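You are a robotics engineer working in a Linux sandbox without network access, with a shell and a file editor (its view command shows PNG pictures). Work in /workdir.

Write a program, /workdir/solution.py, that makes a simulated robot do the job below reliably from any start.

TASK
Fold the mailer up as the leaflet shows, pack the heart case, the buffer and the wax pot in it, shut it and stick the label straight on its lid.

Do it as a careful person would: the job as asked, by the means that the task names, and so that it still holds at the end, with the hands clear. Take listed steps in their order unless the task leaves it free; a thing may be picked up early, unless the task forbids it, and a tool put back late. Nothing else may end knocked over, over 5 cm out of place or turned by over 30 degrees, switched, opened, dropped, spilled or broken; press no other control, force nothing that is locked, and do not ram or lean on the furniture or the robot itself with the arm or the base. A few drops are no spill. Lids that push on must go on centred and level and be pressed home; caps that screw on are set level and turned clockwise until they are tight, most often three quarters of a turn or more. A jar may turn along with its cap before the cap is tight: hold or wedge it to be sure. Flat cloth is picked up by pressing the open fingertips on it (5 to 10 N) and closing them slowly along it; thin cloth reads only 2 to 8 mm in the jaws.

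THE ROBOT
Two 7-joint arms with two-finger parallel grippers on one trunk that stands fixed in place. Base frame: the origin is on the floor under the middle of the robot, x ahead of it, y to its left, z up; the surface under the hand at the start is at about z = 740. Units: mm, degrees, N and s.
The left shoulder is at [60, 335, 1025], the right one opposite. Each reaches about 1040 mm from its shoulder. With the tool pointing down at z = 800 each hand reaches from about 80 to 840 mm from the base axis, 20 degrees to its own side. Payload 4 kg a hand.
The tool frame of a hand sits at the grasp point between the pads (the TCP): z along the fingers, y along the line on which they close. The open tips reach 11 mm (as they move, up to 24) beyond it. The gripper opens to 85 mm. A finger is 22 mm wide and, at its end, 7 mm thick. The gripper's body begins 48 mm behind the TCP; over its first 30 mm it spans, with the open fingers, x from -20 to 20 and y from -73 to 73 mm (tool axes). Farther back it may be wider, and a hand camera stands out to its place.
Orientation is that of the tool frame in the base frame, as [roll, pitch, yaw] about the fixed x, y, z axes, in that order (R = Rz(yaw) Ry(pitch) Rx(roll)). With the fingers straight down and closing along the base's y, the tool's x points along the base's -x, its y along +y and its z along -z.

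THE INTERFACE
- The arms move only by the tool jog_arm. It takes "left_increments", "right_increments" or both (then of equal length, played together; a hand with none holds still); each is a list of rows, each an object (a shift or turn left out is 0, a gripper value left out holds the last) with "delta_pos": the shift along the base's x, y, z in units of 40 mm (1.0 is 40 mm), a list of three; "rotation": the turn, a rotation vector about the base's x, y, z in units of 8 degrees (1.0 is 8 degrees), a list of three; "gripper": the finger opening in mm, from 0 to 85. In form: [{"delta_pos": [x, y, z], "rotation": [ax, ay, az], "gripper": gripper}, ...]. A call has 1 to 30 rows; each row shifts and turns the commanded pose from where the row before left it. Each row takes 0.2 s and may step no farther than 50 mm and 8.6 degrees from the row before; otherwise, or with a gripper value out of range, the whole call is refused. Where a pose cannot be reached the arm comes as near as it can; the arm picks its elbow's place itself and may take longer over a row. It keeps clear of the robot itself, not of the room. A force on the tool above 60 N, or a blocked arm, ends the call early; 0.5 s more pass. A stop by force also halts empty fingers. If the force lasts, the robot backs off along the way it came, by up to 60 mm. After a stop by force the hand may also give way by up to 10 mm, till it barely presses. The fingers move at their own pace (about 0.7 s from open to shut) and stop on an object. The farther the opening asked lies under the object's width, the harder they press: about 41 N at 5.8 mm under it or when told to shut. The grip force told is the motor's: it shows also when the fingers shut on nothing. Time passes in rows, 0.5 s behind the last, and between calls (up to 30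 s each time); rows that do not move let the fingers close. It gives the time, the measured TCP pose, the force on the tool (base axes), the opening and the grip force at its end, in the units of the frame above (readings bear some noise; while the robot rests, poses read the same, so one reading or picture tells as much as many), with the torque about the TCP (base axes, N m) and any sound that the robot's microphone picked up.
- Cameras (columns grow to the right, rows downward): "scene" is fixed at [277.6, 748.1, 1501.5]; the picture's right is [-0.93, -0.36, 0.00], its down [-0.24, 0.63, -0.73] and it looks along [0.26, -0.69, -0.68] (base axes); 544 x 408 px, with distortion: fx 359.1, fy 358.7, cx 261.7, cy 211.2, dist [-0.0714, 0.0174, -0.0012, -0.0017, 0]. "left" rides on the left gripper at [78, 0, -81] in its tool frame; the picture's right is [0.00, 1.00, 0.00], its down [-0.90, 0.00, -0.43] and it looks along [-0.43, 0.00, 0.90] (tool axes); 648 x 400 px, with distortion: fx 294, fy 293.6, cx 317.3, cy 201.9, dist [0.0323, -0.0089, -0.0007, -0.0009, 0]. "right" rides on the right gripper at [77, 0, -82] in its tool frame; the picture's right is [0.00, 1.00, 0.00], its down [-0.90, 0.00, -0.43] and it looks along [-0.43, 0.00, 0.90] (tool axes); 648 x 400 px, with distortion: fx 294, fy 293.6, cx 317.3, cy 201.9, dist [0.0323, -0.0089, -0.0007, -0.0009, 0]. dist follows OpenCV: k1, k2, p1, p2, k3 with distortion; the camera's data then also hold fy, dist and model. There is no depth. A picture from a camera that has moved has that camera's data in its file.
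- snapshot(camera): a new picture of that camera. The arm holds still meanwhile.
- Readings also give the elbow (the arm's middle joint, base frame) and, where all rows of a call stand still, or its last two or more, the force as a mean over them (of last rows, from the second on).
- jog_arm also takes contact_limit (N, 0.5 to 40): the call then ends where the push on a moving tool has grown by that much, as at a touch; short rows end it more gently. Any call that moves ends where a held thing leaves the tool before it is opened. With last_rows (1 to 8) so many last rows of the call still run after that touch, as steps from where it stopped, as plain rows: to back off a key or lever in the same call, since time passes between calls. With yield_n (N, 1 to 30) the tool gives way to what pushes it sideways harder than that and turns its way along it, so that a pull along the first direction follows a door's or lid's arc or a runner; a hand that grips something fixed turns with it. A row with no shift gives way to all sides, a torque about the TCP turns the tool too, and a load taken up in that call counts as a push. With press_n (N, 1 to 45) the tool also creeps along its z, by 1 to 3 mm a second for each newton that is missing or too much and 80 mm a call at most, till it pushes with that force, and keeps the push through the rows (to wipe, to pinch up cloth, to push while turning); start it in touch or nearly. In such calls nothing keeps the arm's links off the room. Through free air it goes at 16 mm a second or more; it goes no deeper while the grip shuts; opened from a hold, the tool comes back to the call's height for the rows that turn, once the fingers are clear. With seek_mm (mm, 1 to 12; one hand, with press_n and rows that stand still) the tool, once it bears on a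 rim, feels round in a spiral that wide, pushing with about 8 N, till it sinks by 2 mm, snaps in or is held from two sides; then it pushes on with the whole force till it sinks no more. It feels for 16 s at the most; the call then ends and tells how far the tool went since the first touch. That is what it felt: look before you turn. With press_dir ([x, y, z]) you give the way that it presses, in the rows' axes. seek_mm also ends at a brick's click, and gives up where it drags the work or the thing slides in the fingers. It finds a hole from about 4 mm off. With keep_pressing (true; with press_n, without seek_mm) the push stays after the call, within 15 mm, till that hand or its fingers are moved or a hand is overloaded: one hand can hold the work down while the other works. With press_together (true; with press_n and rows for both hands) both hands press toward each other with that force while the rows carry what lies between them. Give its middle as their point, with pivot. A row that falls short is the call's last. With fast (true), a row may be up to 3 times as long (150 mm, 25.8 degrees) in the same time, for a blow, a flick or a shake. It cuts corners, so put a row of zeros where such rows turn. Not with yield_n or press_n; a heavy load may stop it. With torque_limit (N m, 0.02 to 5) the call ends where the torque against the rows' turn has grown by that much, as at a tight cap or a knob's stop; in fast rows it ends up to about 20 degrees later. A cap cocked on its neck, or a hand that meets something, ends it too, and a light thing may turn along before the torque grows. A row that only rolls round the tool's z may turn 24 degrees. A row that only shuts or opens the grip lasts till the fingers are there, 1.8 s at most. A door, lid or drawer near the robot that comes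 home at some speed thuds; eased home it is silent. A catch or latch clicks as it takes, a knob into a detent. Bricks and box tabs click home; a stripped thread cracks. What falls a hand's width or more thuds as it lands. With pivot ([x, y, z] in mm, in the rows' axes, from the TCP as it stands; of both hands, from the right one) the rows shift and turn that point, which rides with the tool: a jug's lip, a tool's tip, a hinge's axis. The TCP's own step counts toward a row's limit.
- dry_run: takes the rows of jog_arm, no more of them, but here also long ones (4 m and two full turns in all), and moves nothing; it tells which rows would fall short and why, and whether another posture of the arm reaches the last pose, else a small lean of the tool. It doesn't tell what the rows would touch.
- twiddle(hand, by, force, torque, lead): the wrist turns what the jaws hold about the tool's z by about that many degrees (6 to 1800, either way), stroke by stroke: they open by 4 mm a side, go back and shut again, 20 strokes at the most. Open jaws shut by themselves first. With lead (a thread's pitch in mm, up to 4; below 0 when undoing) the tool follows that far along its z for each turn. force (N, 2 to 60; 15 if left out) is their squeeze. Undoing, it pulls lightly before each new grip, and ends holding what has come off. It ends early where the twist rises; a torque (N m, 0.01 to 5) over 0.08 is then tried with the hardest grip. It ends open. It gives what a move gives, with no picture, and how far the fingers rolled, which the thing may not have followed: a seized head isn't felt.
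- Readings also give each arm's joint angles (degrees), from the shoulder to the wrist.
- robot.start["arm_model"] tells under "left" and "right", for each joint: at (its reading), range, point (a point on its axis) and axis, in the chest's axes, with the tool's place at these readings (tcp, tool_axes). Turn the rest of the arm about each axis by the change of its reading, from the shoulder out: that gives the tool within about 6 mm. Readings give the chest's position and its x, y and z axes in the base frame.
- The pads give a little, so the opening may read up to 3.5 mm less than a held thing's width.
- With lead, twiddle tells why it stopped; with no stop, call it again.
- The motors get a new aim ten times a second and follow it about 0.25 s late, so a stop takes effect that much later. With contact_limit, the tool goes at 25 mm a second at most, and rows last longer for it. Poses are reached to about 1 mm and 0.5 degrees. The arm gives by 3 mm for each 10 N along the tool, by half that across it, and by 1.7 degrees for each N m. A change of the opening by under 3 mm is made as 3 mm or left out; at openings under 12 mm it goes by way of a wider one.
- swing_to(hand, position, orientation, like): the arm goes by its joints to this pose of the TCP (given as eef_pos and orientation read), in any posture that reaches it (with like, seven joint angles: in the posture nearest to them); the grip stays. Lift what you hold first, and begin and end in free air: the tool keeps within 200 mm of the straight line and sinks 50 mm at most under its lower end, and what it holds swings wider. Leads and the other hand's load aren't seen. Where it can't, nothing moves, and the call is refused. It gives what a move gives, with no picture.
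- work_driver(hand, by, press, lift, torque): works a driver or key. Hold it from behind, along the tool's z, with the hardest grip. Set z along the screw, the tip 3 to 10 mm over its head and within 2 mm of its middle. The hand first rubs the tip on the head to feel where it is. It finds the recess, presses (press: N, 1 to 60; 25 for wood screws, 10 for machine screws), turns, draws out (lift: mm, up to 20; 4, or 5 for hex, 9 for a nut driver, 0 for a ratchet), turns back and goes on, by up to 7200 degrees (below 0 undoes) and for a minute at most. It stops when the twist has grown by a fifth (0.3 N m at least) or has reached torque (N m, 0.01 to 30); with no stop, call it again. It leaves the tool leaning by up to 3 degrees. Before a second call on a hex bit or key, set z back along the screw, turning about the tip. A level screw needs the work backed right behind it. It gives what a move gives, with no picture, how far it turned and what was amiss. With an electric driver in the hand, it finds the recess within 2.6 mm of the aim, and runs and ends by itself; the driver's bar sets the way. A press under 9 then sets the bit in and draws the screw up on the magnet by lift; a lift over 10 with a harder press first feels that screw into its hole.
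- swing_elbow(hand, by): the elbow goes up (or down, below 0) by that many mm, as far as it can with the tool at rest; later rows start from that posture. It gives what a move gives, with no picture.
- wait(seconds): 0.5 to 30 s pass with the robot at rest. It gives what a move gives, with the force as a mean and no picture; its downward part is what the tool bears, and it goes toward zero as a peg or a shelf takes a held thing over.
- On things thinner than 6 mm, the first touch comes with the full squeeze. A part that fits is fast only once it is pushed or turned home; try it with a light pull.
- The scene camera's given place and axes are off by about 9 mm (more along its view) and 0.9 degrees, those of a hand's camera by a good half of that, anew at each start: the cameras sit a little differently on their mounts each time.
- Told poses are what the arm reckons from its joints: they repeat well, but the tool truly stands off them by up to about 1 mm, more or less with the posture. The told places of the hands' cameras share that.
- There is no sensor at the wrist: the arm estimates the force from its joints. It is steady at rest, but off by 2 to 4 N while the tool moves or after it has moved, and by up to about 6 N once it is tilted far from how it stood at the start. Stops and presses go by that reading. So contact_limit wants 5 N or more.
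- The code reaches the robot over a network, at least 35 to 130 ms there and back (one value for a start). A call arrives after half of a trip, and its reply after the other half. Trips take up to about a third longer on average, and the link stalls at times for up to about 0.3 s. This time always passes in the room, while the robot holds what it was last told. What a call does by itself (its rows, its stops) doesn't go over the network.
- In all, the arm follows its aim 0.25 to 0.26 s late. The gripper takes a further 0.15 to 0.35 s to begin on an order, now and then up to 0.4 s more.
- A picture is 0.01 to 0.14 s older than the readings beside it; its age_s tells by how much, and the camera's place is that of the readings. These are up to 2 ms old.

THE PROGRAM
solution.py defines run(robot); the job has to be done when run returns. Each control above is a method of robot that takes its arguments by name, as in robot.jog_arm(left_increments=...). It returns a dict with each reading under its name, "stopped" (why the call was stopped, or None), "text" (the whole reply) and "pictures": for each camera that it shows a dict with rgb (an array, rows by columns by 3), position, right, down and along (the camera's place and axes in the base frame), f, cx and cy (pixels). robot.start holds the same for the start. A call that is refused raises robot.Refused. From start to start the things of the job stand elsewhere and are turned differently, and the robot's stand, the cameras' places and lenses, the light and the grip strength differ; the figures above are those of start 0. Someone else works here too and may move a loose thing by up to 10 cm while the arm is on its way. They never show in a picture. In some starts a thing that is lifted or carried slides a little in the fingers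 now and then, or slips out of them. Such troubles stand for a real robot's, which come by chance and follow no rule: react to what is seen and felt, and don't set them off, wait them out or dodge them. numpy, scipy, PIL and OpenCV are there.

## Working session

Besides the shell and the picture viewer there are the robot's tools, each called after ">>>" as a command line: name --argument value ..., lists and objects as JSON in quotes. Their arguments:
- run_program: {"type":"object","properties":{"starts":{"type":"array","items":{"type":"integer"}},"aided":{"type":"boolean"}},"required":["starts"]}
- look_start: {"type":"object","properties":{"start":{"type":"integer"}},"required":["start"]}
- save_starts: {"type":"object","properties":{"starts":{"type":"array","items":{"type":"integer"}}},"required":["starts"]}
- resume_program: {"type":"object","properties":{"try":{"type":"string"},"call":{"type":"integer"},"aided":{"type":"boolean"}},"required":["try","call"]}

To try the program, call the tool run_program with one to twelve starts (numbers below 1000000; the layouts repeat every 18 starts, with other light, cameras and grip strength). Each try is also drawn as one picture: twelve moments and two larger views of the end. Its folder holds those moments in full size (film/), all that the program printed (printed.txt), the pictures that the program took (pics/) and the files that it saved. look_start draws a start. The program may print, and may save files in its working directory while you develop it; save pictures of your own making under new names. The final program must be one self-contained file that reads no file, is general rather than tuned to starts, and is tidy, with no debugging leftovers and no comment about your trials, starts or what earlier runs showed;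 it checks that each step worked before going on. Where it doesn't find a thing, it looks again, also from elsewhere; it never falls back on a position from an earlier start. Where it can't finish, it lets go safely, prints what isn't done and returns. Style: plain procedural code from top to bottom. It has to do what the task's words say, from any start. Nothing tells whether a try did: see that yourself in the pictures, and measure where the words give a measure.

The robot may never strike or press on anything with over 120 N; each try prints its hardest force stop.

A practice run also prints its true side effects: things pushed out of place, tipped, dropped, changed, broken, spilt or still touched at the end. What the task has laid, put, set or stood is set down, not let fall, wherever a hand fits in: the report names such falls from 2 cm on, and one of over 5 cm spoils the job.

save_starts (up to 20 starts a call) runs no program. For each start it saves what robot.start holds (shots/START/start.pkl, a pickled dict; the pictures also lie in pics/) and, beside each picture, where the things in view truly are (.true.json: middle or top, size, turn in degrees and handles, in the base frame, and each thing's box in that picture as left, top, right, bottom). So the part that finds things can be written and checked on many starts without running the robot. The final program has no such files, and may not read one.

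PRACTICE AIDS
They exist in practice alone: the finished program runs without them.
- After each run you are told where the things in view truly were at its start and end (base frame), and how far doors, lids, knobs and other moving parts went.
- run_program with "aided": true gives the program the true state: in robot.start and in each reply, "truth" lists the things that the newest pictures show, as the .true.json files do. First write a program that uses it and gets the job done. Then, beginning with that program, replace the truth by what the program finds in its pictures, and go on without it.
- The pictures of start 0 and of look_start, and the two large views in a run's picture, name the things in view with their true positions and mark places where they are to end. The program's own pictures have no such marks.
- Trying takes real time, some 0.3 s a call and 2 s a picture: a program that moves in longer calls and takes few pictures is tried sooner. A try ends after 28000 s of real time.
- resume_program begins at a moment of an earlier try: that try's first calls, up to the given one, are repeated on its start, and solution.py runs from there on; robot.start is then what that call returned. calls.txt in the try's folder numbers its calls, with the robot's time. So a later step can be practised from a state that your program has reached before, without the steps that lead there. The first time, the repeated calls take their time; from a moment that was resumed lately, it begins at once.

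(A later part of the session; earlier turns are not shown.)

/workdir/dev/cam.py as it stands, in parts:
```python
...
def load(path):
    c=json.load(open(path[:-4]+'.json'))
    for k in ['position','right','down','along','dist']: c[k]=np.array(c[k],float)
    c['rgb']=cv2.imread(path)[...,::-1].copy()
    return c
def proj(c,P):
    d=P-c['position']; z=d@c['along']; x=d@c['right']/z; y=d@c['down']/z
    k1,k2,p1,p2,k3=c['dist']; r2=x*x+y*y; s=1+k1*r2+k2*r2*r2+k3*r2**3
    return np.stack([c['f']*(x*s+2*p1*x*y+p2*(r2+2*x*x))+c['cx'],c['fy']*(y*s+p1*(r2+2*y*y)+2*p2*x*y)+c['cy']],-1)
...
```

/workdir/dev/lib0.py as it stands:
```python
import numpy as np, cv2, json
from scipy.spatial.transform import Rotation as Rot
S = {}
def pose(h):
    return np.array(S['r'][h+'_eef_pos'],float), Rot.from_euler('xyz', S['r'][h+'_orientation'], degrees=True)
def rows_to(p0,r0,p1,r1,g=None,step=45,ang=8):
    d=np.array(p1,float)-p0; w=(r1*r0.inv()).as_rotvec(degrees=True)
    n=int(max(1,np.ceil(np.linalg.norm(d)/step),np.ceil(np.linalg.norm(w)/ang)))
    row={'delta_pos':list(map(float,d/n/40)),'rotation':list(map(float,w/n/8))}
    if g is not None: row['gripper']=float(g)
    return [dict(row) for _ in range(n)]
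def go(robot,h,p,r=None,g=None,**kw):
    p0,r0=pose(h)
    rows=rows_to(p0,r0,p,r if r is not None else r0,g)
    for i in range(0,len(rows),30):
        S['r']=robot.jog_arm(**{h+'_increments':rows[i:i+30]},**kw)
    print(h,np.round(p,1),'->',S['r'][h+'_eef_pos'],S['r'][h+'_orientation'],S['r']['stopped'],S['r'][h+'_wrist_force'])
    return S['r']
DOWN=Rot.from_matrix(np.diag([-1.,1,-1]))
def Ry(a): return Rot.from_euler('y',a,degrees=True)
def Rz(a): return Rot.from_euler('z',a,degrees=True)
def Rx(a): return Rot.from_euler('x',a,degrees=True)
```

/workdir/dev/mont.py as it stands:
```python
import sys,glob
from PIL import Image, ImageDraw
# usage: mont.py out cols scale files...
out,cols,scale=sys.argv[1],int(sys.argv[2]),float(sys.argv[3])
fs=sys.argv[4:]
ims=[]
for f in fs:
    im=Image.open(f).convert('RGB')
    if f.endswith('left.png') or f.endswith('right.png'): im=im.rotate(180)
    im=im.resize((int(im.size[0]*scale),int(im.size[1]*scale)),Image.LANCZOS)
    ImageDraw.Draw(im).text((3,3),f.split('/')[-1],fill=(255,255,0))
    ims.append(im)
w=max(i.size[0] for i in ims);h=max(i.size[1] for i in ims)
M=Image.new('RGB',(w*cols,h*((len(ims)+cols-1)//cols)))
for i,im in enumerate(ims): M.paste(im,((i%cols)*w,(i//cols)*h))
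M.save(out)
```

View /tmp/a.png

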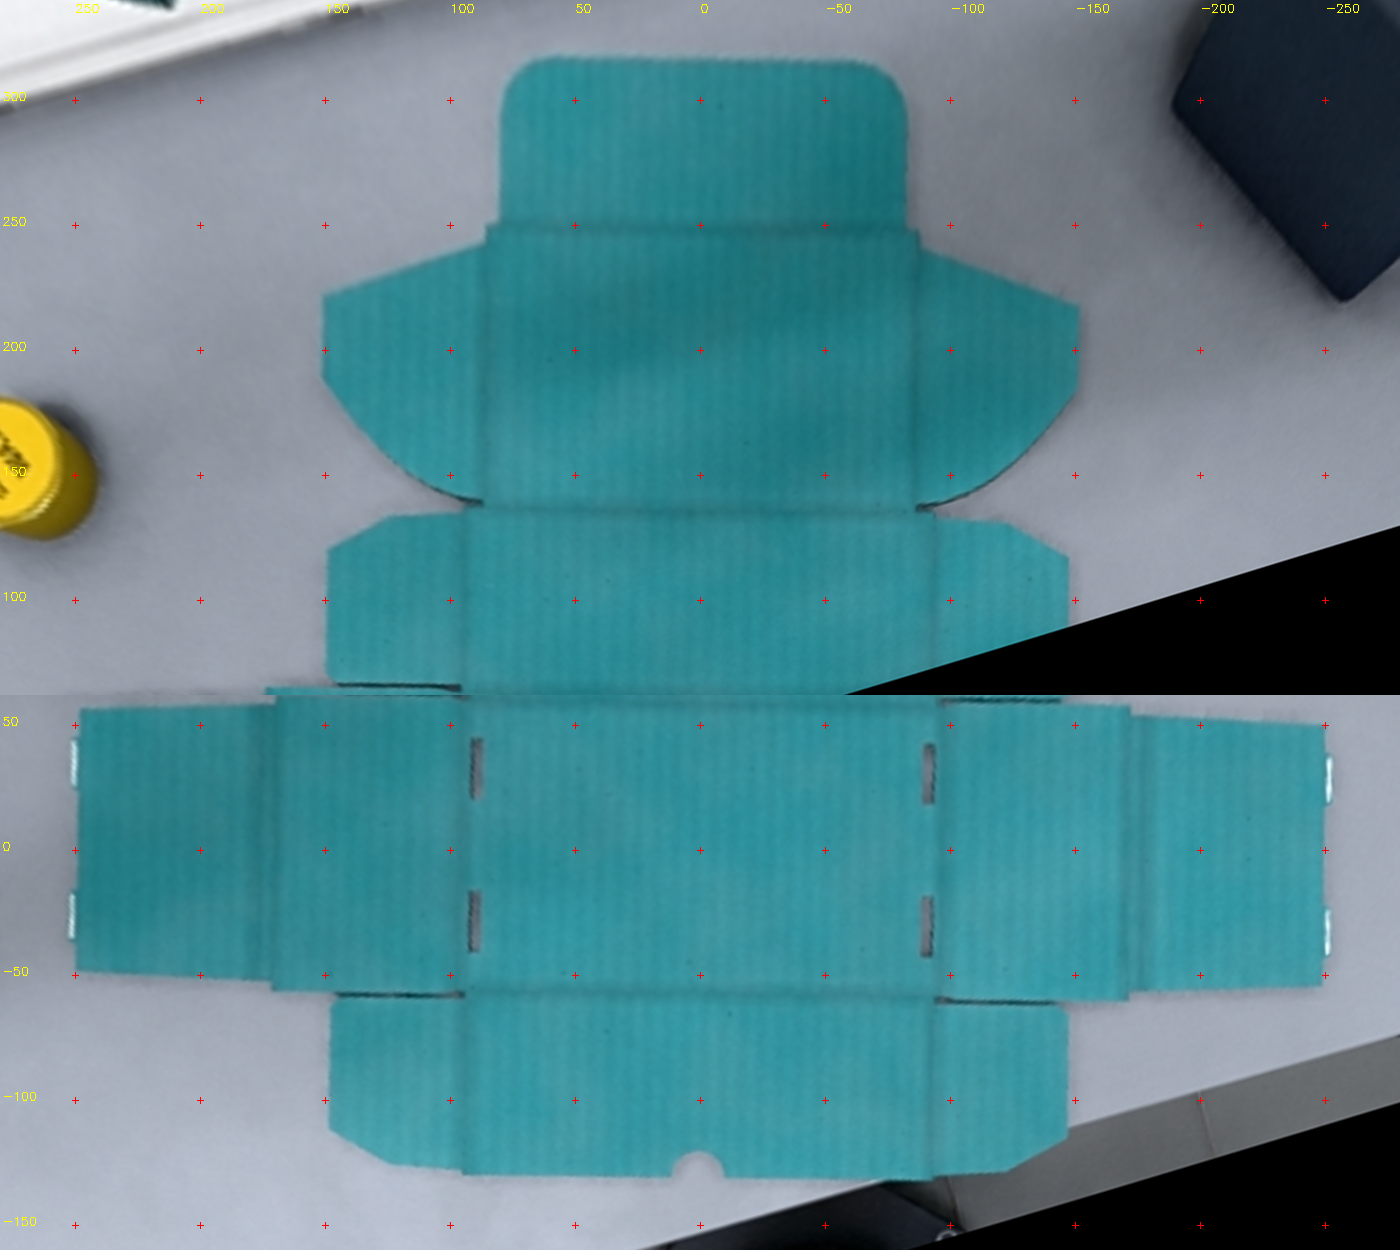

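View /tmp/b.png

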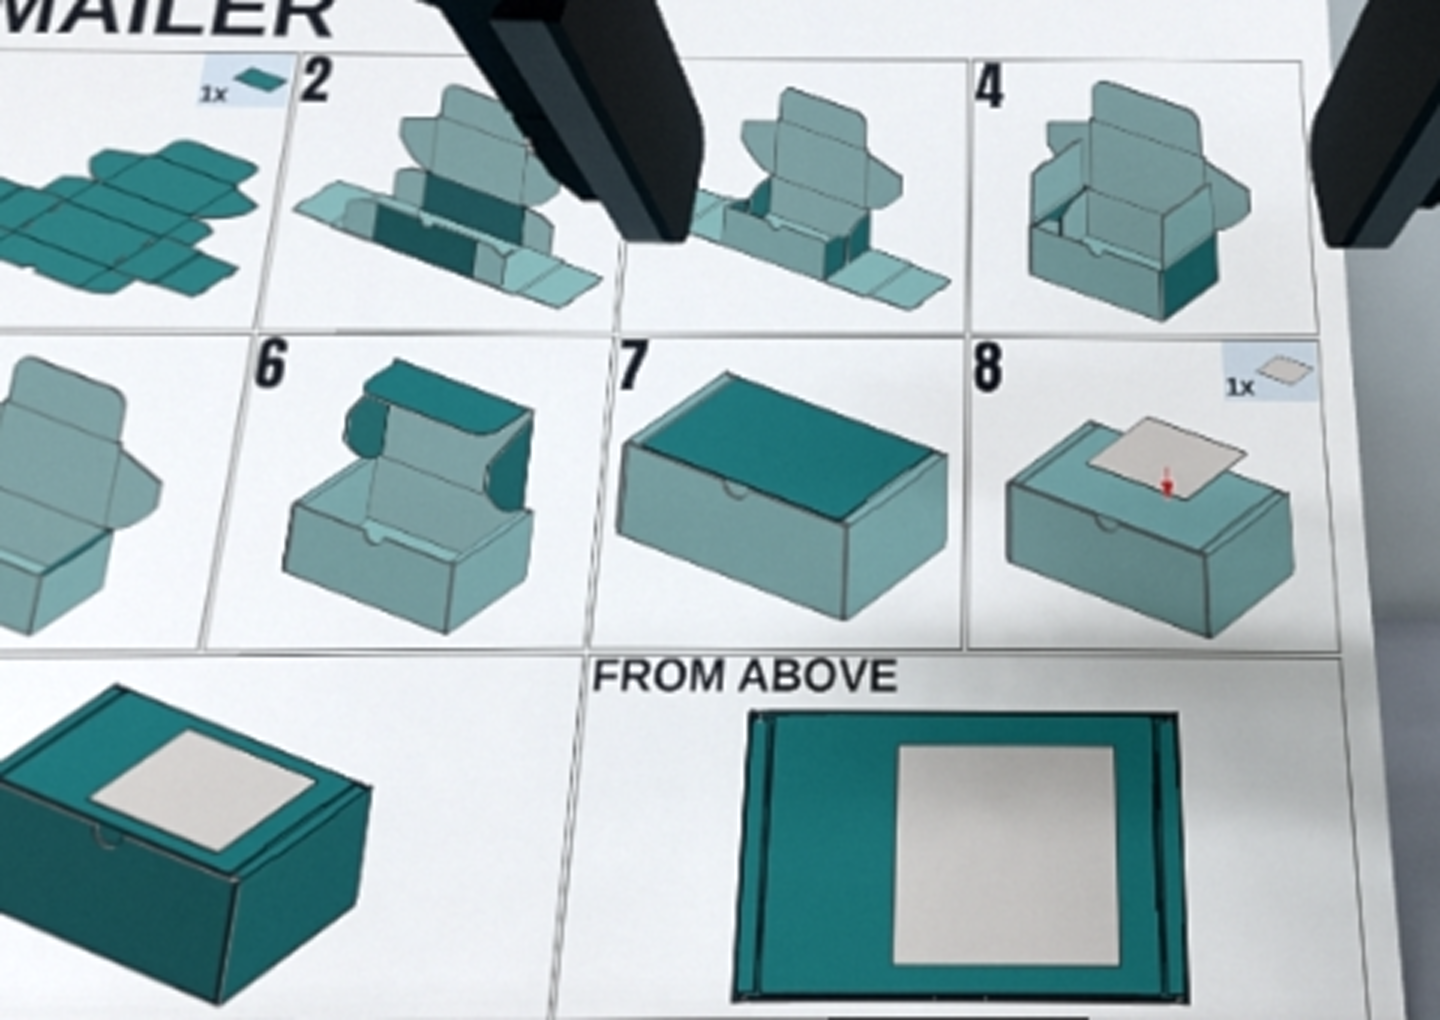

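```bash
cd /workdir; cat dev/lib0.py > solution.py; cat >> solution.py <<'EOF'
def run(robot):
    S['r']=robot.start
    # left hand looks sideways at the right hand
    go(robot,'right',[520,-120,930],DOWN,0)
    go(robot,'left',[440,130,1000],Rx(-90)*DOWN)
    go(robot,'left',[500,110,1000],Rz(-25.5)*Rx(-90)*DOWN)
    robot.snapshot(camera='left')
    go(robot,'right',[470,-120,930],Rz(90)*DOWN,0)
    robot.snapshot(camera='left')
    go(robot,'right',[470,-120,930],Rz(90)*DOWN,85)
    robot.wait(seconds=1)
    robot.snapshot(camera='left')
    go(robot,'right',[470,-120,930],Rz(90)*DOWN,45)
    robot.wait(seconds=1)
    robot.snapshot(camera='left')
    go(robot,'right',[420,-300,800],DOWN,0)
    go(robot,'right',[420,-330,775],DOWN,0)
    r=go(robot,'right',[420,-330,750],DOWN,0,contact_limit=5)
    print(r['text'])
    for dz in [0,0,-1,-1,-1,0,0,1,1,1,1,1]:
        r=robot.jog_arm(right_increments=[{'delta_pos':[0,0,dz/40]},{},{}]); S['r']=r
        print(dz,r['right_eef_pos'],r['right_orientation'],r['right_wrist_force'],r['time_s'])
    go(robot,'right',[420,-330,790],DOWN,85)
    robot.wait(seconds=1)
    r=go(robot,'right',[420,-330,760],DOWN,85)
    r=go(robot,'right',[420,-330,740],DOWN,85,contact_limit=5)
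    go(robot,'right',[420,-330,790],DOWN,45)
    robot.wait(seconds=1)
    r=go(robot,'right',[420,-330,770],DOWN,45)
    r=go(robot,'right',[420,-330,740],DOWN,45,contact_limit=5)
    go(robot,'right',[420,-330,890],DOWN,45)
EOF
cat > dev/last.sh <<'EOF'
ls -d /workdir/runs/* | tail -1
EOF
chmod +x dev/last.sh
```

```text
(no output)
```

>>> run_program --starts '[0]' --aided true

```text
start 0: the program ran to its end; ended at 47 s after 36 calls; force stops 0; side effects: none; picture: runs/004_start0/film.png
truly, at the start (base frame, mm): mailer middle [517.0, -25.0, 741.0], turned -106.0 degrees; heart case middle [440.0, 416.0, 748.0], turned 170.0 degrees; mailer inside top [520.0, -26.0, 743.0], turned -106.0 degrees; buffer middle [646.0, 325.0, 748.0], turned 115.0 degrees; wax pot middle [730.0, 192.0, 748.0], turned 25.0 degrees; label middle [691.0, -386.0, 815.0], turned -65.0 degrees; mailer right outer wall middle [478.0, -155.0, 741.0], turned to -0.0 degrees (shut 90.0, open 0.0); mailer right wall top middle [467.0, -194.0, 741.0], turned to 0.0 degrees (shut 90.0, open 0.0); mailer right back ear middle [573.0, -168.0, 741.0], turned to 0.0 degrees (shut 90.0, open 0.0); mailer right inner wall middle [455.0, -233.0, 741.0], turned to 0.0 degrees (shut 90.0, open 0.0); mailer right front ear middle [391.0, -114.0, 741.0], turned to -0.0 degrees (shut 90.0, open 0.0); mailer back wall middle [609.0, -52.0, 741.0], turned to -0.0 degrees (shut 90.0, open 0.0); mailer right lid wing middle [667.0, -189.0, 741.0], turned to 0.0 degrees (shut 90.0, open 0.0); mailer left front ear middle [460.0, 119.0, 741.0], turned to -0.0 degrees (shut 90.0, open 0.0); mailer front wall middle [424.0, 2.0, 741.0], turned to -0.0 degrees (shut 90.0,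 open 0.0); mailer lid middle [700.0, -79.0, 741.0], turned to -0.0 degrees (shut 90.0, open 0.0)
truly, at the end (base frame, mm): mailer middle [517.0, -25.0, 741.0], turned -106.0 degrees; heart case middle [440.0, 416.0, 748.0], turned 170.0 degrees; mailer inside top [520.0, -26.0, 743.0], turned -106.0 degrees; wax pot middle [730.0, 192.0, 748.0], turned 25.0 degrees; label middle [691.0, -386.0, 815.0], turned -65.0 degrees; mailer right inner wall middle [455.0, -233.0, 741.0], turned to 0.0 degrees (shut 90.0, open 0.0); mailer right wall top middle [467.0, -194.0, 741.0], turned to 0.0 degrees (shut 90.0, open 0.0); mailer right outer wall middle [478.0, -155.0, 741.0], turned to -0.0 degrees (shut 90.0, open 0.0); mailer left front ear middle [460.0, 119.0, 741.0], turned to -0.0 degrees (shut 90.0, open 0.0); mailer right front ear middle [391.0, -114.0, 741.0], turned to -0.0 degrees (shut 90.0, open 0.0); mailer left outer wall middle [555.0, 106.0, 741.0], turned to -0.0 degrees (shut 90.0, open 0.0); mailer right back ear middle [573.0, -168.0, 741.0], turned to 0.0 degrees (shut 90.0, open 0.0); mailer left wall top middle [567.0, 145.0, 741.0], turned to 0.0 degrees (shut 90.0, open 0.0); mailer left inner wall middle [578.0, 183.0, 741.0], turned to 0.0 degrees (shut 90.0, open 0.0); mailer front wall middle [424.0, 2.0, 741.0], turned to -0.0 degrees (shut 90.0, open 0.0); mailer left back ear middle [642.0, 65.0, 741.0], turned to 0.0 degrees (shut 90.0, open 0.0)
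truly, parts that move: mailer right outer wall turns from 90 (shut) to 0 (open) degrees: -0 at the start, -0 to -0 on the way, -0 at the end; mailer right wall top turns from 90 (shut) to 0 (open) degrees: 0 at the start, 0 to 0 on the way, 0 at the end; mailer right back ear turns from 90 (shut) to 0 (open) degrees: 0 at the start, 0 to 0 on the way, 0 at the end; mailer right inner wall turns from 90 (shut) to 0 (open) degrees: 0 at the start, 0 to 0 on the way, 0 at the end; mailer right front ear turns from 90 (shut) to 0 (open) degrees: -0 at the start, -0 to -0 on the way, -0 at the end; mailer back wall turns from 90 (shut) to 0 (open) degrees: -0 at the start, -0 to -0 on the way, -0 at the end; mailer right lid wing turns from 90 (shut) to 0 (open) degrees: 0 at the start, 0 to 0 on the way, 0 at the end; mailer left front ear turns from 90 (shut) to 0 (open) degrees: -0 at the start, -0 to -0 on the way, -0 at the end
 angles: [-35.0, 103.0, -104.4, 76.0, 18.6, 77.8, 169.5]
left_elbow: [389.1, 576.9, 935.9]
right_eef_pos: [420.0, -329.9, 764.0]
right_orientation: [-179.8, 0.0, 179.7]
right_wrist_force: [-1.0, 0.1, 2.2]
right_wrist_torque: [0.0, -0.04, 0.12]
right_opening: 0.0
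right_finger_force: 23.9
right_joint angles: [-45.2, 81.9, -89.9, 121.3, 83.1, 86.0, 103.9]
right_elbow: [344.2, -632.9, 1090.1]
right joints allow a turn about the tool's z of: [360.0, -70.0]
chest position: [0.1, 0.0, 1025.0]
chest axes: [[1.0, 0.0, 0.0], [0.0, 1.0, 0.0], [0.0, 0.0, 1.0]]
stopped in row 1 (right hand): the force on the tool changed by as much as was asked; the commanded pose now lies on the row's line, as far along as the tool got
0 [420.0, -329.9, 764.0] [-179.8, 0.0, 179.8] [-0.9, 0.3, 1.6] 21.1
0 [420.0, -329.9, 764.0] [-179.8, 0.0, 179.8] [-0.9, 0.2, 1.6] 22.3
-1 [420.0, -329.9, 763.9] [-179.8, 0.0, 179.8] [-1.3, 0.1, 4.0] 23.4
-1 [420.0, -329.9, 763.9] [-179.8, 0.0, 179.8] [-1.8, -0.1, 6.3] 24.6
-1 [420.0, -329.9, 763.9] [-179.8, 0.0, 179.8] [-2.4, -0.2, 8.8] 25.8
0 [420.0, -329.9, 763.9] [-179.8, 0.0, 179.8] [-2.3, -0.2, 8.7] 26.9
0 [420.0, -329.9, 763.9] [-179.8, 0.0, 179.8] [-2.3, -0.2, 8.7] 28.1
1 [420.0, -329.9, 763.9] [-179.8, 0.0, 179.8] [-1.8, -0.1, 6.4] 29.3
1 [420.0, -329.9, 763.9] [-179.8, 0.0, 179.8] [-1.3, 0.1, 4.1] 30.4
1 [420.0, -329.9, 764.0] [-179.8, 0.0, 179.8] [-0.8, 0.1, 1.8] 31.6
1 [420.2, -330.0, 765.0] [-179.8, 0.0, 179.7] [-1.2, -0.7, 1.6] 32.8
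1 [420.2, -329.9, 766.0] [-179.8, 0.0, 179.7] [-1.0, -0.7, 0.8] 33.9
right [ 420 -330  790] -> [420.3, -330.1, 790.1] [-179.8, 0.2, -179.8] None [1.1, 1.6, 1.1]
right [ 420 -330  760] -> [419.5, -330.2, 759.4] [179.8, -0.1, -179.8] None [-2.3, 0.0, 2.8]
right [ 420 -330  740] -> [419.8, -330.1, 751.1] [179.9, 0.0, -179.8] stopped in row 1 (right hand): the force on the tool changed by as much as was asked; the commanded pose now lies on the row's line, as far along as the tool got [0.5, 0.4, 3.0]
right [ 420 -330  790] -> [419.7, -330.2, 789.8] [-179.9, -0.2, 179.7] None [-0.5, 2.3, 0.5]
right [ 420 -330  770] -> [420.5, -330.5, 770.2] [180.0, 0.2, 180.0] None [-0.3, 0.3, 3.5]
right [ 420 -330  740] -> [420.5, -330.1, 761.8] [179.9, 0.1, 180.0] stopped in row 1 (right hand): the force on the tool changed by as much as was asked; the commanded pose now lies on the row's line, as far along as the tool got [-1.7, 0.3, 2.6]
right [ 420 -330  890] -> [420.2, -329.8, 888.9] [-179.8, 0.0, -180.0] None [0.3, 0.9, 1.5]
```

```bash
cd /workdir; R=$(dev/last.sh); cat $R/printed.txt | head -70; python3 dev/mont.py /tmp/a.png 2 1.2 $(ls $R/pics/*_left.png | tail -n +2)
```

```text
right [ 520 -120  930] -> [520.1, -120.5, 929.5] [-179.9, -0.2, 179.9] None [-1.4, 0.3, 2.2]
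left [ 440  130 1000] -> [440.0, 130.4, 1000.0] [-90.0, 0.1, -180.0] None [1.9, 2.3, -4.5]
left [ 500  110 1000] -> [500.5, 109.9, 999.0] [-90.0, 0.1, 154.5] None [-0.1, 1.2, -3.0]
right [ 470 -120  930] -> [472.6, -120.8, 929.7] [-179.8, 0.3, -95.2] None [-1.1, -1.7, 0.2]
right [ 470 -120  930] -> [470.6, -119.6, 929.8] [-179.7, 0.2, -94.7] None [-2.0, -1.7, 2.0]
right [ 470 -120  930] -> [469.5, -120.1, 929.5] [-179.7, 0.2, -94.7] None [-2.0, -1.6, 1.6]
right [ 420 -300  800] -> [419.5, -300.4, 799.2] [179.7, -0.2, -179.8] None [-1.6, 0.3, 0.5]
right [ 420 -330  775] -> [420.3, -329.4, 774.7] [-180.0, -0.1, -179.7] None [1.0, -0.4, 2.6]
right [ 420 -330  750] -> [420.0, -329.9, 764.0] [-179.8, 0.0, 179.7] stopped in row 1 (right hand): the force on the tool changed by as much as was asked; the commanded pose now lies on the row's line, as far along as the tool got [-1.0, 0.1, 2.2]
time_s: 19.9
left_eef_pos: [500.1, 109.9, 999.3]
left_orientation: [-90.0, 0.1, 154.5]
left_wrist_force: [0.3, 2.6, -2.6]
left_wrist_torque: [-0.18, -0.07, -0.06]
left_opening: 85.1
left_finger_force: 0.1
left_joint angles: [-35.0, 103.0, -104.4, 76.0, 18.6, 77.8, 169.5]
left_elbow: [389.1, 576.9, 935.9]
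right_eef_pos: [420.0, -329.9, 764.0]
right_orientation: [-179.8, 0.0, 179.7]
right_wrist_force: [-1.0, 0.1, 2.2]
right_wrist_torque: [0.0, -0.04, 0.12]
right_opening: 0.0
right_finger_force: 23.9
right_joint angles: [-45.2, 81.9, -89.9, 121.3, 83.1, 86.0, 103.9]
right_elbow: [344.2, -632.9, 1090.1]
right joints allow a turn about the tool's z of: [360.0, -70.0]
chest position: [0.1, 0.0, 1025.0]
chest axes: [[1.0, 0.0, 0.0], [0.0, 1.0, 0.0], [0.0, 0.0, 1.0]]
stopped in row 1 (right hand): the force on the tool changed by as much as was asked; the commanded pose now lies on the row's line, as far along as the tool got
0 [420.0, -329.9, 764.0] [-179.8, 0.0, 179.8] [-0.9, 0.3, 1.6] 21.1
0 [420.0, -329.9, 764.0] [-179.8, 0.0, 179.8] [-0.9, 0.2, 1.6] 22.3
-1 [420.0, -329.9, 763.9] [-179.8, 0.0, 179.8] [-1.3, 0.1, 4.0] 23.4
-1 [420.0, -329.9, 763.9] [-179.8, 0.0, 179.8] [-1.8, -0.1, 6.3] 24.6
-1 [420.0, -329.9, 763.9] [-179.8, 0.0, 179.8] [-2.4, -0.2, 8.8] 25.8
0 [420.0, -329.9, 763.9] [-179.8, 0.0, 179.8] [-2.3, -0.2, 8.7] 26.9
0 [420.0, -329.9, 763.9] [-179.8, 0.0, 179.8] [-2.3, -0.2, 8.7] 28.1
1 [420.0, -329.9, 763.9] [-179.8, 0.0, 179.8] [-1.8, -0.1, 6.4] 29.3
1 [420.0, -329.9, 763.9] [-179.8, 0.0, 179.8] [-1.3, 0.1, 4.1] 30.4
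1 [420.0, -329.9, 764.0] [-179.8, 0.0, 179.8] [-0.8, 0.1, 1.8] 31.6
1 [420.2, -330.0, 765.0] [-179.8, 0.0, 179.7] [-1.2, -0.7, 1.6] 32.8
1 [420.2, -329.9, 766.0] [-179.8, 0.0, 179.7] [-1.0, -0.7, 0.8] 33.9
right [ 420 -330  790] -> [420.3, -330.1, 790.1] [-179.8, 0.2, -179.8] None [1.1, 1.6, 1.1]
right [ 420 -330  760] -> [419.5, -330.2, 759.4] [179.8, -0.1, -179.8] None [-2.3, 0.0, 2.8]
right [ 420 -330  740] -> [419.8, -330.1, 751.1] [179.9, 0.0, -179.8] stopped in row 1 (right hand): the force on the tool changed by as much as was asked; the commanded pose now lies on the row's line, as far along as the tool got [0.5, 0.4, 3.0]
right [ 420 -330  790] -> [419.7, -330.2, 789.8] [-179.9, -0.2, 179.7] None [-0.5, 2.3, 0.5]
right [ 420 -330  770] -> [420.5, -330.5, 770.2] [180.0, 0.2, 180.0] None [-0.3, 0.3, 3.5]
right [ 420 -330  740] -> [420.5, -330.1, 761.8] [179.9, 0.1, 180.0] stopped in row 1 (right hand): the force on the tool changed by as much as was asked; the commanded pose now lies on the row's line, as far along as the tool got [-1.7, 0.3, 2.6]
right [ 420 -330  890] -> [420.2, -329.8, 888.9] [-179.8, 0.0, -180.0] None [0.3, 0.9, 1.5]
```

View /tmp/a.png

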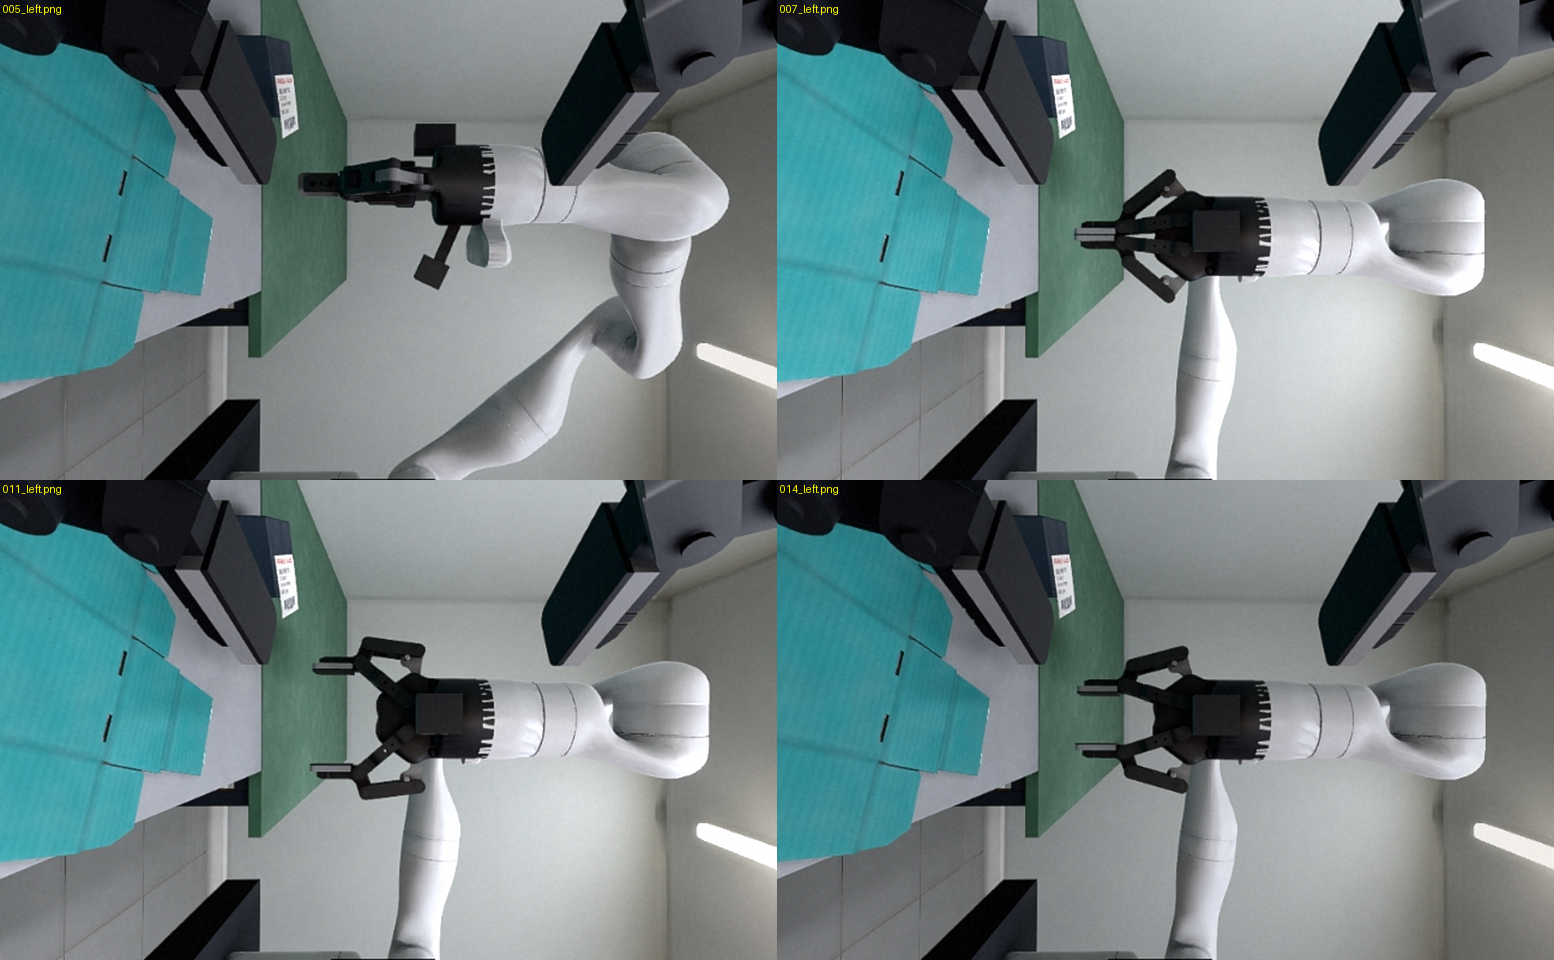

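```bash
cd /workdir/dev; python3 -c "
from cam import *
outs=[]
for n,x0 in [('005',520.1),('007',472.6),('011',470.6),('014',469.5)]:
    c=load(f'../runs/004_start0/pics/{n}_left.png')
    s=0.4
    a,b=np.meshgrid(np.arange(-110,110,s),np.arange(260,-40,-s))
    P=np.stack([x0+a,-120.3+0*a,929.6+b],-1)
    uv=proj(c,P).astype(np.float32)
    im=cv2.remap(c['rgb'],uv[...,0],uv[...,1],cv2.INTER_CUBIC)
    im=(255*(im/255.)**0.6).astype(np.uint8)
    for z in range(-20,260,20):
        for x in range(-100,101,20): cv2.drawMarker(im,(int((x+110)/s),int((260-z)/s)),(255,0,0),cv2.MARKER_CROSS,5)
        cv2.putText(im,str(z),(2,int((260-z)/s)),0,0.4,(255,255,0))
    for x in range(-100,101,20): cv2.putText(im,str(x),(int((x+110)/s)-10,740),0,0.4,(255,255,0))
    outs.append(im)
cv2.imwrite('/tmp/a.png',np.hstack(outs[:3])[...,::-1])
"; ls -la --time-style=full-iso /workdir/runs/004_start0 /workdir/runs/004_start0/pics | head -20
```

```text
/workdir/runs/004_start0:
total 1112
drwxr-xr-x 4 agent agent    4096 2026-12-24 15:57:52.136105598 +0000 .
drwxr-xr-x 5 agent agent    4096 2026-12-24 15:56:27.352109406 +0000 ..
-rw-r--r-- 1 agent agent     625 1970-01-01 00:00:00.000000000 +0000 calls.txt
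drwxr-xr-x 2 agent agent    4096 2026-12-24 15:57:52.128105598 +0000 film
-rw-r--r-- 1 agent agent 1106402 1970-01-01 00:00:00.000000000 +0000 film.png
drwxr-xr-x 2 agent agent    4096 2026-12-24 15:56:56.168009997 +0000 pics
-rw-r--r-- 1 agent agent    3704 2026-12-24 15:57:41.852106060 +0000 printed.txt
-rw-r--r-- 1 agent agent    2518 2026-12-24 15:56:27.358133641 +0000 solution.py

/workdir/runs/004_start0/pics:
total 2352
drwxr-xr-x 2 agent agent   4096 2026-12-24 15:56:56.168009997 +0000 .
drwxr-xr-x 4 agent agent   4096 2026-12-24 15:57:52.136105598 +0000 ..
-rw-r--r-- 1 agent agent    270 1970-01-01 00:00:00.000000000 +0000 000_left.json
-rw-r--r-- 1 agent agent 354516 1970-01-01 00:00:00.000000000 +0000 000_left.png
-rw-r--r-- 1 agent agent    274 1970-01-01 00:00:00.000000000 +0000 000_right.json
-rw-r--r-- 1 agent agent 308149 1970-01-01 00:00:00.000000000 +0000 000_right.png
-rw-r--r-- 1 agent agent    277 1970-01-01 00:00:00.000000000 +0000 000_scene.json
```

View /tmp/a.png

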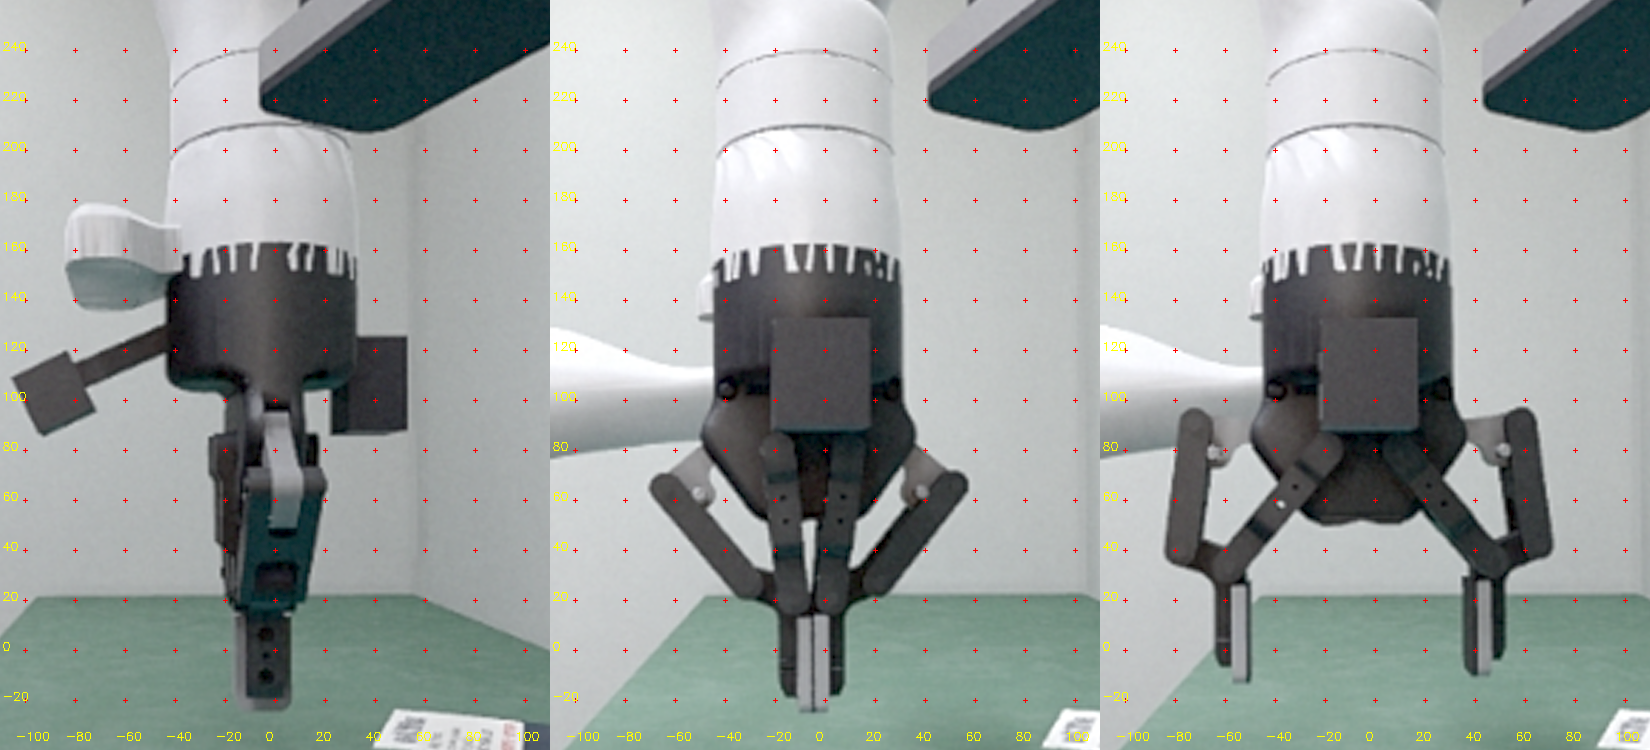

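```bash
cd /workdir; cat > dev/lib1.py <<'EOF'
import numpy as np, cv2, json, time
from scipy.spatial.transform import Rotation as Rot
HANDS=('left','right')
DOWN=Rot.from_matrix(np.diag([-1.,1,-1]))
def Rx(a): return Rot.from_euler('x',a,degrees=True)
def Ry(a): return Rot.from_euler('y',a,degrees=True)
def Rz(a): return Rot.from_euler('z',a,degrees=True)
S={}
def reach(g): return np.sqrt(57**2-(g/2-6)**2)-32.7
def measured(h):
    return np.array(S['r'][h+'_eef_pos'],float), Rot.from_euler('xyz', S['r'][h+'_orientation'], degrees=True)
def begin(robot):
    S['robot']=robot; S['r']=robot.start; S['T']={}; S['t0']=time.time(); S['n']=0
    for h in HANDS:
        p,r=measured(h); g=S['r'][h+'_opening']
        S[h]=(p,r,min(85,max(0,round(g))))
    note(robot.start)
def note(r):
    for t in r.get('truth',[]) or []: S['T'][t['name']]=t
    S['seen']=[t['name'] for t in r.get('truth',[]) or []]
def true_frame():
    t=S['T']['mailer']; S['o']=np.array([t['centre'][0],t['centre'][1],740.]); S['R']=Rz(t['yaw']+90)
def at(u,v,w,rot=None,g=0,y=0,x=0):
    """pose whose fingertip point is at (u,v,w) of the mailer"""
    r=S['R']*(rot if rot is not None else Rz(0))*DOWN
    return (S['o']+S['R'].apply([u,v,w])-r.apply([x,y,reach(g)]),r,g)
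def tip(h):
    p,r=measured(h); g=S['r'][h+'_opening']
    return S['R'].inv().apply(p+r.apply([0,0,reach(g)])-S['o'])
def move(left=None,right=None,step=40,turn=8,hold=0,**kw):
    paths={h:([w] if isinstance(w,tuple) else list(w)) for h,w in zip(HANDS,(left,right)) if w is not None}
    n=max(map(len,paths.values()))
    rows={h:[] for h in paths}
    for k in range(n):
        seg={}
        for h,w in paths.items():
            p1,r1,g1=w[min(k,len(w)-1)]; p0,r0,g0=S[h]
            seg[h]=(p1-p0,(r1*r0.inv()).as_rotvec(degrees=True),g1); S[h]=(p1,r1,g1)
        m=int(max(1,*[np.ceil(max(np.linalg.norm(d)/step,np.linalg.norm(a)/turn)-1e-6) for d,a,g in seg.values()]))
        for h,(d,a,g) in seg.items():
            rows[h]+=[{'delta_pos':(d/m/40).tolist(),'rotation':(a/m/8).tolist(),'gripper':float(g)}]*m
    for h in rows: rows[h]+=[{'gripper':float(S[h][2])}]*hold
    total=len(next(iter(rows.values())))
    for i in range(0,total,30):
        r=S['r']=S['robot'].jog_arm(**{h+'_increments':rows[h][i:i+30] for h in rows},**kw); S['n']+=1
        note(r)
        if r['stopped']:
            print('STOP',r['stopped'][:150])
            for h in rows: S[h]=(*measured(h),S[h][2])
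            break
    return r
def show(tag):
    r=S['r']
    s=f"#{S['n']} t{r['time_s']:.0f} {tag}:"
    for h in HANDS:
        s+=f" {h[0].upper()}{np.round(tip(h),1).tolist()} g{r[h+'_opening']:.0f} F{np.round(S['R'].inv().apply(r[h+'_wrist_force']),1).tolist()}"
    print(s.replace(', ',','))
    extra=[l for l in r['text'].split('\n') if not l.startswith(('left','right','chest','time_s','stopped'))]
    if extra: print('   ',' | '.join(extra)[:300])
    angles()
def angles():
    short=lambda n:''.join(w[0] for w in n.split()[1:]) if n not in('mailer lid',) else 'lid'
    m=S['T']['mailer']
    print('     ',m['centre'],m['yaw'],m.get('tilt'),' '.join(f"{short(n)}={S['T'][n]['now']:.0f}" for n in sorted(S['seen']) if 'now' in S['T'][n]))
def snap(c):
    r=S['robot'].snapshot(camera=c); S['n']+=1; note(r); return r['pictures'][c]
EOF
cat dev/lib1.py > solution.py; cat >> solution.py <<'EOF'
def arc(a,L,u0): return u0-L*np.cos(np.radians(a)), L*np.sin(np.radians(a))
def run(robot):
    begin(robot); true_frame()
    LR=Rx(-30)
    move(left=at(10,60,100,LR),right=at(-155,-45,100))
    move(left=at(10,60,15,LR),right=at(-155,-45,12))
    move(left=at(10,60,4,LR),right=at(-155,-45,-1),step=5,hold=2); show('down')
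    for u in [-146,-144,-143,-142,-141,-140]:
        move(right=at(u,-45,-1),step=3,hold=2); show(f'u{u}')
    snap('right')
    for a in [5,10,20,30,45]:
        u,w=arc(a,70,-70)
        move(right=at(u,-45,w-1),step=3,hold=2); show(f'a{a}')
    snap('scene')
    for u in [-90,-72]:
        move(right=at(u,-45,52),step=8,hold=2); show(f'u{u}')
    move(right=at(-140,-45,52),step=10,hold=2); show('back')
    for u in [-55,-40,-25]:
        move(right=at(u,-45,45),step=10,hold=2); show(f'u{u}')
        move(right=at(-130,-45,45),step=10,hold=2); show('back')
    robot.wait(seconds=5)
    snap('scene'); show('end')
    print('real',time.time()-S['t0'])
EOF
```

```text
(no output)
```

>>> run_program --starts '[0]' --aided true

```text
start 0: the program ran to its end; ended at 51 s after 27 calls; force stops 0; side effects: pk box is still touched; picture: runs/005_start0/film.png
truly, at the start (base frame, mm): mailer middle [517.0, -25.0, 741.0], turned -106.0 degrees; heart case middle [440.0, 416.0, 748.0], turned 170.0 degrees; mailer inside top [520.0, -26.0, 743.0], turned -106.0 degrees; buffer middle [646.0, 325.0, 748.0], turned 115.0 degrees; wax pot middle [730.0, 192.0, 748.0], turned 25.0 degrees; label middle [691.0, -386.0, 815.0], turned -65.0 degrees; mailer right outer wall middle [478.0, -155.0, 741.0], turned to -0.0 degrees (shut 90.0, open 0.0); mailer right wall top middle [467.0, -194.0, 741.0], turned to 0.0 degrees (shut 90.0, open 0.0); mailer right back ear middle [573.0, -168.0, 741.0], turned to 0.0 degrees (shut 90.0, open 0.0); mailer right inner wall middle [455.0, -233.0, 741.0], turned to 0.0 degrees (shut 90.0, open 0.0); mailer right front ear middle [391.0, -114.0, 741.0], turned to -0.0 degrees (shut 90.0, open 0.0);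 mailer back wall middle [609.0, -52.0, 741.0], turned to -0.0 degrees (shut 90.0, open 0.0); mailer right lid wing middle [667.0, -189.0, 741.0], turned to 0.0 degrees (shut 90.0, open 0.0); mailer left front ear middle [460.0, 119.0, 741.0], turned to -0.0 degrees (shut 90.0, open 0.0); mailer front wall middle [424.0, 2.0, 741.0], turned to -0.0 degrees (shut 90.0, open 0.0); mailer lid middle [700.0, -79.0, 741.0], turned to -0.0 degrees (shut 90.0, open 0.0)
truly, at the end (base frame, mm): mailer middle [521.0, -26.0, 741.0], turned -105.0 degrees; heart case middle [440.0, 416.0, 748.0], turned 170.0 degrees; mailer inside top [525.0, -27.0, 743.0], turned -105.0 degrees; buffer middle [646.0, 325.0, 748.0], turned 115.0 degrees; wax pot middle [730.0, 192.0, 748.0], turned 25.0 degrees; label middle [691.0, -386.0, 815.0], turned -65.0 degrees; mailer left outer wall middle [555.0, 106.0, 741.0], turned to 0.0 degrees (shut 90.0, open 0.0); mailer front wall middle [428.0, -1.0, 742.0], turned to 1.1 degrees (shut 90.0, open 0.0); mailer left back ear middle [644.0, 67.0, 742.0], turned to 0.0 degrees (shut 90.0, open 0.0); mailer left wall top middle [566.0, 145.0, 741.0], turned to -0.0 degrees (shut 90.0, open 0.0); mailer right front ear middle [398.0, -119.0, 742.0], turned to 0.0 degrees (shut 90.0, open 0.0); mailer back wall middle [614.0, -51.0, 741.0], turned to 0.0 degrees (shut 90.0, open 0.0); mailer left front ear middle [460.0, 116.0, 742.0], turned to 0.0 degrees (shut 90.0, open 0.0); mailer left inner wall middle [576.0, 184.0, 741.0], turned to -0.0 degrees (shut 90.0, open 0.0); mailer right outer wall middle [486.0, -157.0, 742.0], turned to 0.0 degrees (shut 90.0, open 0.0); mailer left lid wing middle [735.0, 37.0, 742.0], turned to 0.0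 degrees (shut 90.0, open 0.0)
truly, parts that move: mailer right outer wall turns from 90 (shut) to 0 (open) degrees: -0 at the start, -0 to -0 on the way, 0 at the end; mailer right wall top turns from 90 (shut) to 0 (open) degrees: 0 at the start, 0 to 0 on the way, -0 at the end; mailer right back ear turns from 90 (shut) to 0 (open) degrees: 0 at the start, 0 to 0 on the way, 0 at the end; mailer right inner wall turns from 90 (shut) to 0 (open) degrees: 0 at the start, 0 to 0 on the way, 0 at the end; mailer right front ear turns from 90 (shut) to 0 (open) degrees: -0 at the start, -0 to -0 on the way, 0 at the end; mailer back wall turns from 90 (shut) to 0 (open) degrees: -0 at the start, -0 to -0 on the way, 0 at the end; mailer right lid wing turns from 90 (shut) to 0 (open) degrees: 0 at the start, 0 to 0 on the way, 0 at the end; mailer left front ear turns from 90 (shut) to 0 (open) degrees: -0 at the start, -0 to -0 on the way, 0 at the end
=0 lfe=0 liw=-0 llw=0 low=0 lwt=-0 rfe=0 row=0
#13 t18 a20: L[10.6,60.2,4.8] g0 F[2.9,1.8,-0.6] R[-135.7,-45.7,23.0] g0 F[0.3,-0.8,0.4]
      [521.0, -26.0, 741.0] -105.0 0 bw=0 fw=1 lbe=0 lfe=0 liw=-0 llw=0 low=0 lwt=-0 rfe=0 row=-0
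#14 t20 a30: L[10.6,60.2,4.8] g0 F[2.8,1.7,-0.6] R[-130.2,-44.7,33.9] g0 F[-0.7,0.4,0.2]
      [521.0, -26.0, 741.0] -105.0 0 bw=0 fw=1 lbe=0 lfe=0 liw=-0 llw=0 low=0 lwt=-0 rfe=0 row=-0
#15 t22 a45: L[10.6,60.2,4.8] g0 F[2.7,1.7,-0.5] R[-119.6,-45.0,48.8] g0 F[-0.4,-1.8,1.4]
      [521.0, -26.0, 741.0] -105.0 0 bw=0 fw=1 lbe=0 lfe=0 liw=-0 llw=0 low=0 lwt=-0 rfe=0 row=-0
#17 t24 u-90: L[10.5,60.1,4.8] g0 F[2.8,1.6,-0.5] R[-89.4,-45.2,52.2] g0 F[-0.8,0.9,1.4]
      [521.0, -26.0, 741.0] -105.0 0 bw=0 fw=1 lbe=0 lfe=0 liw=-0 low=0 lwt=-0 rfe=0 row=0 rwt=-0
#18 t25 u-72: L[10.5,60.1,4.8] g0 F[2.8,1.6,-0.5] R[-71.2,-45.2,52.1] g0 F[-0.6,-1.2,2.9]
      [521.0, -26.0, 741.0] -105.0 0 bw=0 fw=1 lbe=0 lfe=0 liw=-0 low=0 lwt=-0 rfe=0 row=0 rwt=-0
#19 t28 back: L[10.5,60.1,4.8] g0 F[2.8,1.6,-0.4] R[-139.0,-45.1,52.4] g0 F[-0.3,1.0,0.0]
      [521.0, -26.0, 741.0] -105.0 0 bw=0 fw=1 lbe=0 lfe=0 liw=-0 llw=0 low=0 lwt=-0 rfe=0 row=0
#20 t30 u-55: L[10.5,60.1,4.8] g0 F[2.7,1.6,-0.6] R[-54.5,-44.6,45.1] g0 F[0.3,1.5,1.6]
      [521.0, -26.0, 741.0] -105.0 0 bw=0 fw=1 lbe=0 lfe=0 liw=-0 low=0 lwt=-0 rfe=0 row=0 rwt=-0
#21 t33 back: L[10.5,60.1,4.8] g0 F[2.9,1.6,-0.5] R[-129.2,-45.2,45.0] g0 F[-0.1,0.4,0.3]
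      [521.0, -26.0, 741.0] -105.0 0 bw=0 fw=1 lbe=0 lfe=0 liw=-0 llw=0 low=0 lwt=-0 rfe=0 row=0
#22 t36 u-40: L[10.4,60.2,4.8] g0 F[2.6,1.7,-0.4] R[-39.0,-45.3,45.2] g0 F[-2.1,1.7,1.6]
      [521.0, -26.0, 741.0] -105.0 0 bw=0 fw=1 lbe=0 lfe=0 liw=-0 low=0 lwt=-0 rfe=0 row=0 rwt=-0
#23 t39 back: L[10.2,60.2,4.8] g0 F[2.7,1.7,-0.3] R[-129.3,-44.9,45.6] g0 F[1.3,1.0,1.5]
      [521.0, -26.0, 741.0] -105.0 0 bw=0 fw=1 lbe=0 lfe=0 liw=-0 llw=0 low=0 lwt=-0 rfe=0 row=0
#24 t42 u-25: L[10.3,60.2,4.8] g0 F[2.7,1.6,-0.2] R[-24.4,-44.7,44.6] g0 F[-1.2,0.4,1.1]
      [521.0, -26.0, 741.0] -105.0 0 bw=0 fw=1 lbe=0 lfe=0 liw=-0 low=0 lwt=-0 rfe=0 row=0 rwt=-0
#25 t45 back: L[10.3,60.1,4.8] g0 F[2.9,1.6,-0.3] R[-129.0,-44.8,45.3] g0 F[-0.6,0.0,1.2]
      [521.0, -26.0, 741.0] -105.0 0 bw=0 fw=1 lbe=0 lfe=0 liw=-0 llw=0 low=0 lwt=-0 rfe=0 row=0
#26 t45 end: L[10.3,60.1,4.8] g0 F[2.9,1.6,-0.3] R[-129.0,-44.8,45.3] g0 F[-0.6,0.0,1.2]
      [521.0, -26.0, 741.0] -105.0 0 bw=0 fw=1 lbe=0 lfe=0 liw=-0 llw=0 low=0 lwt=-0 rfe=0 row=0
real 132.1749050617218
```

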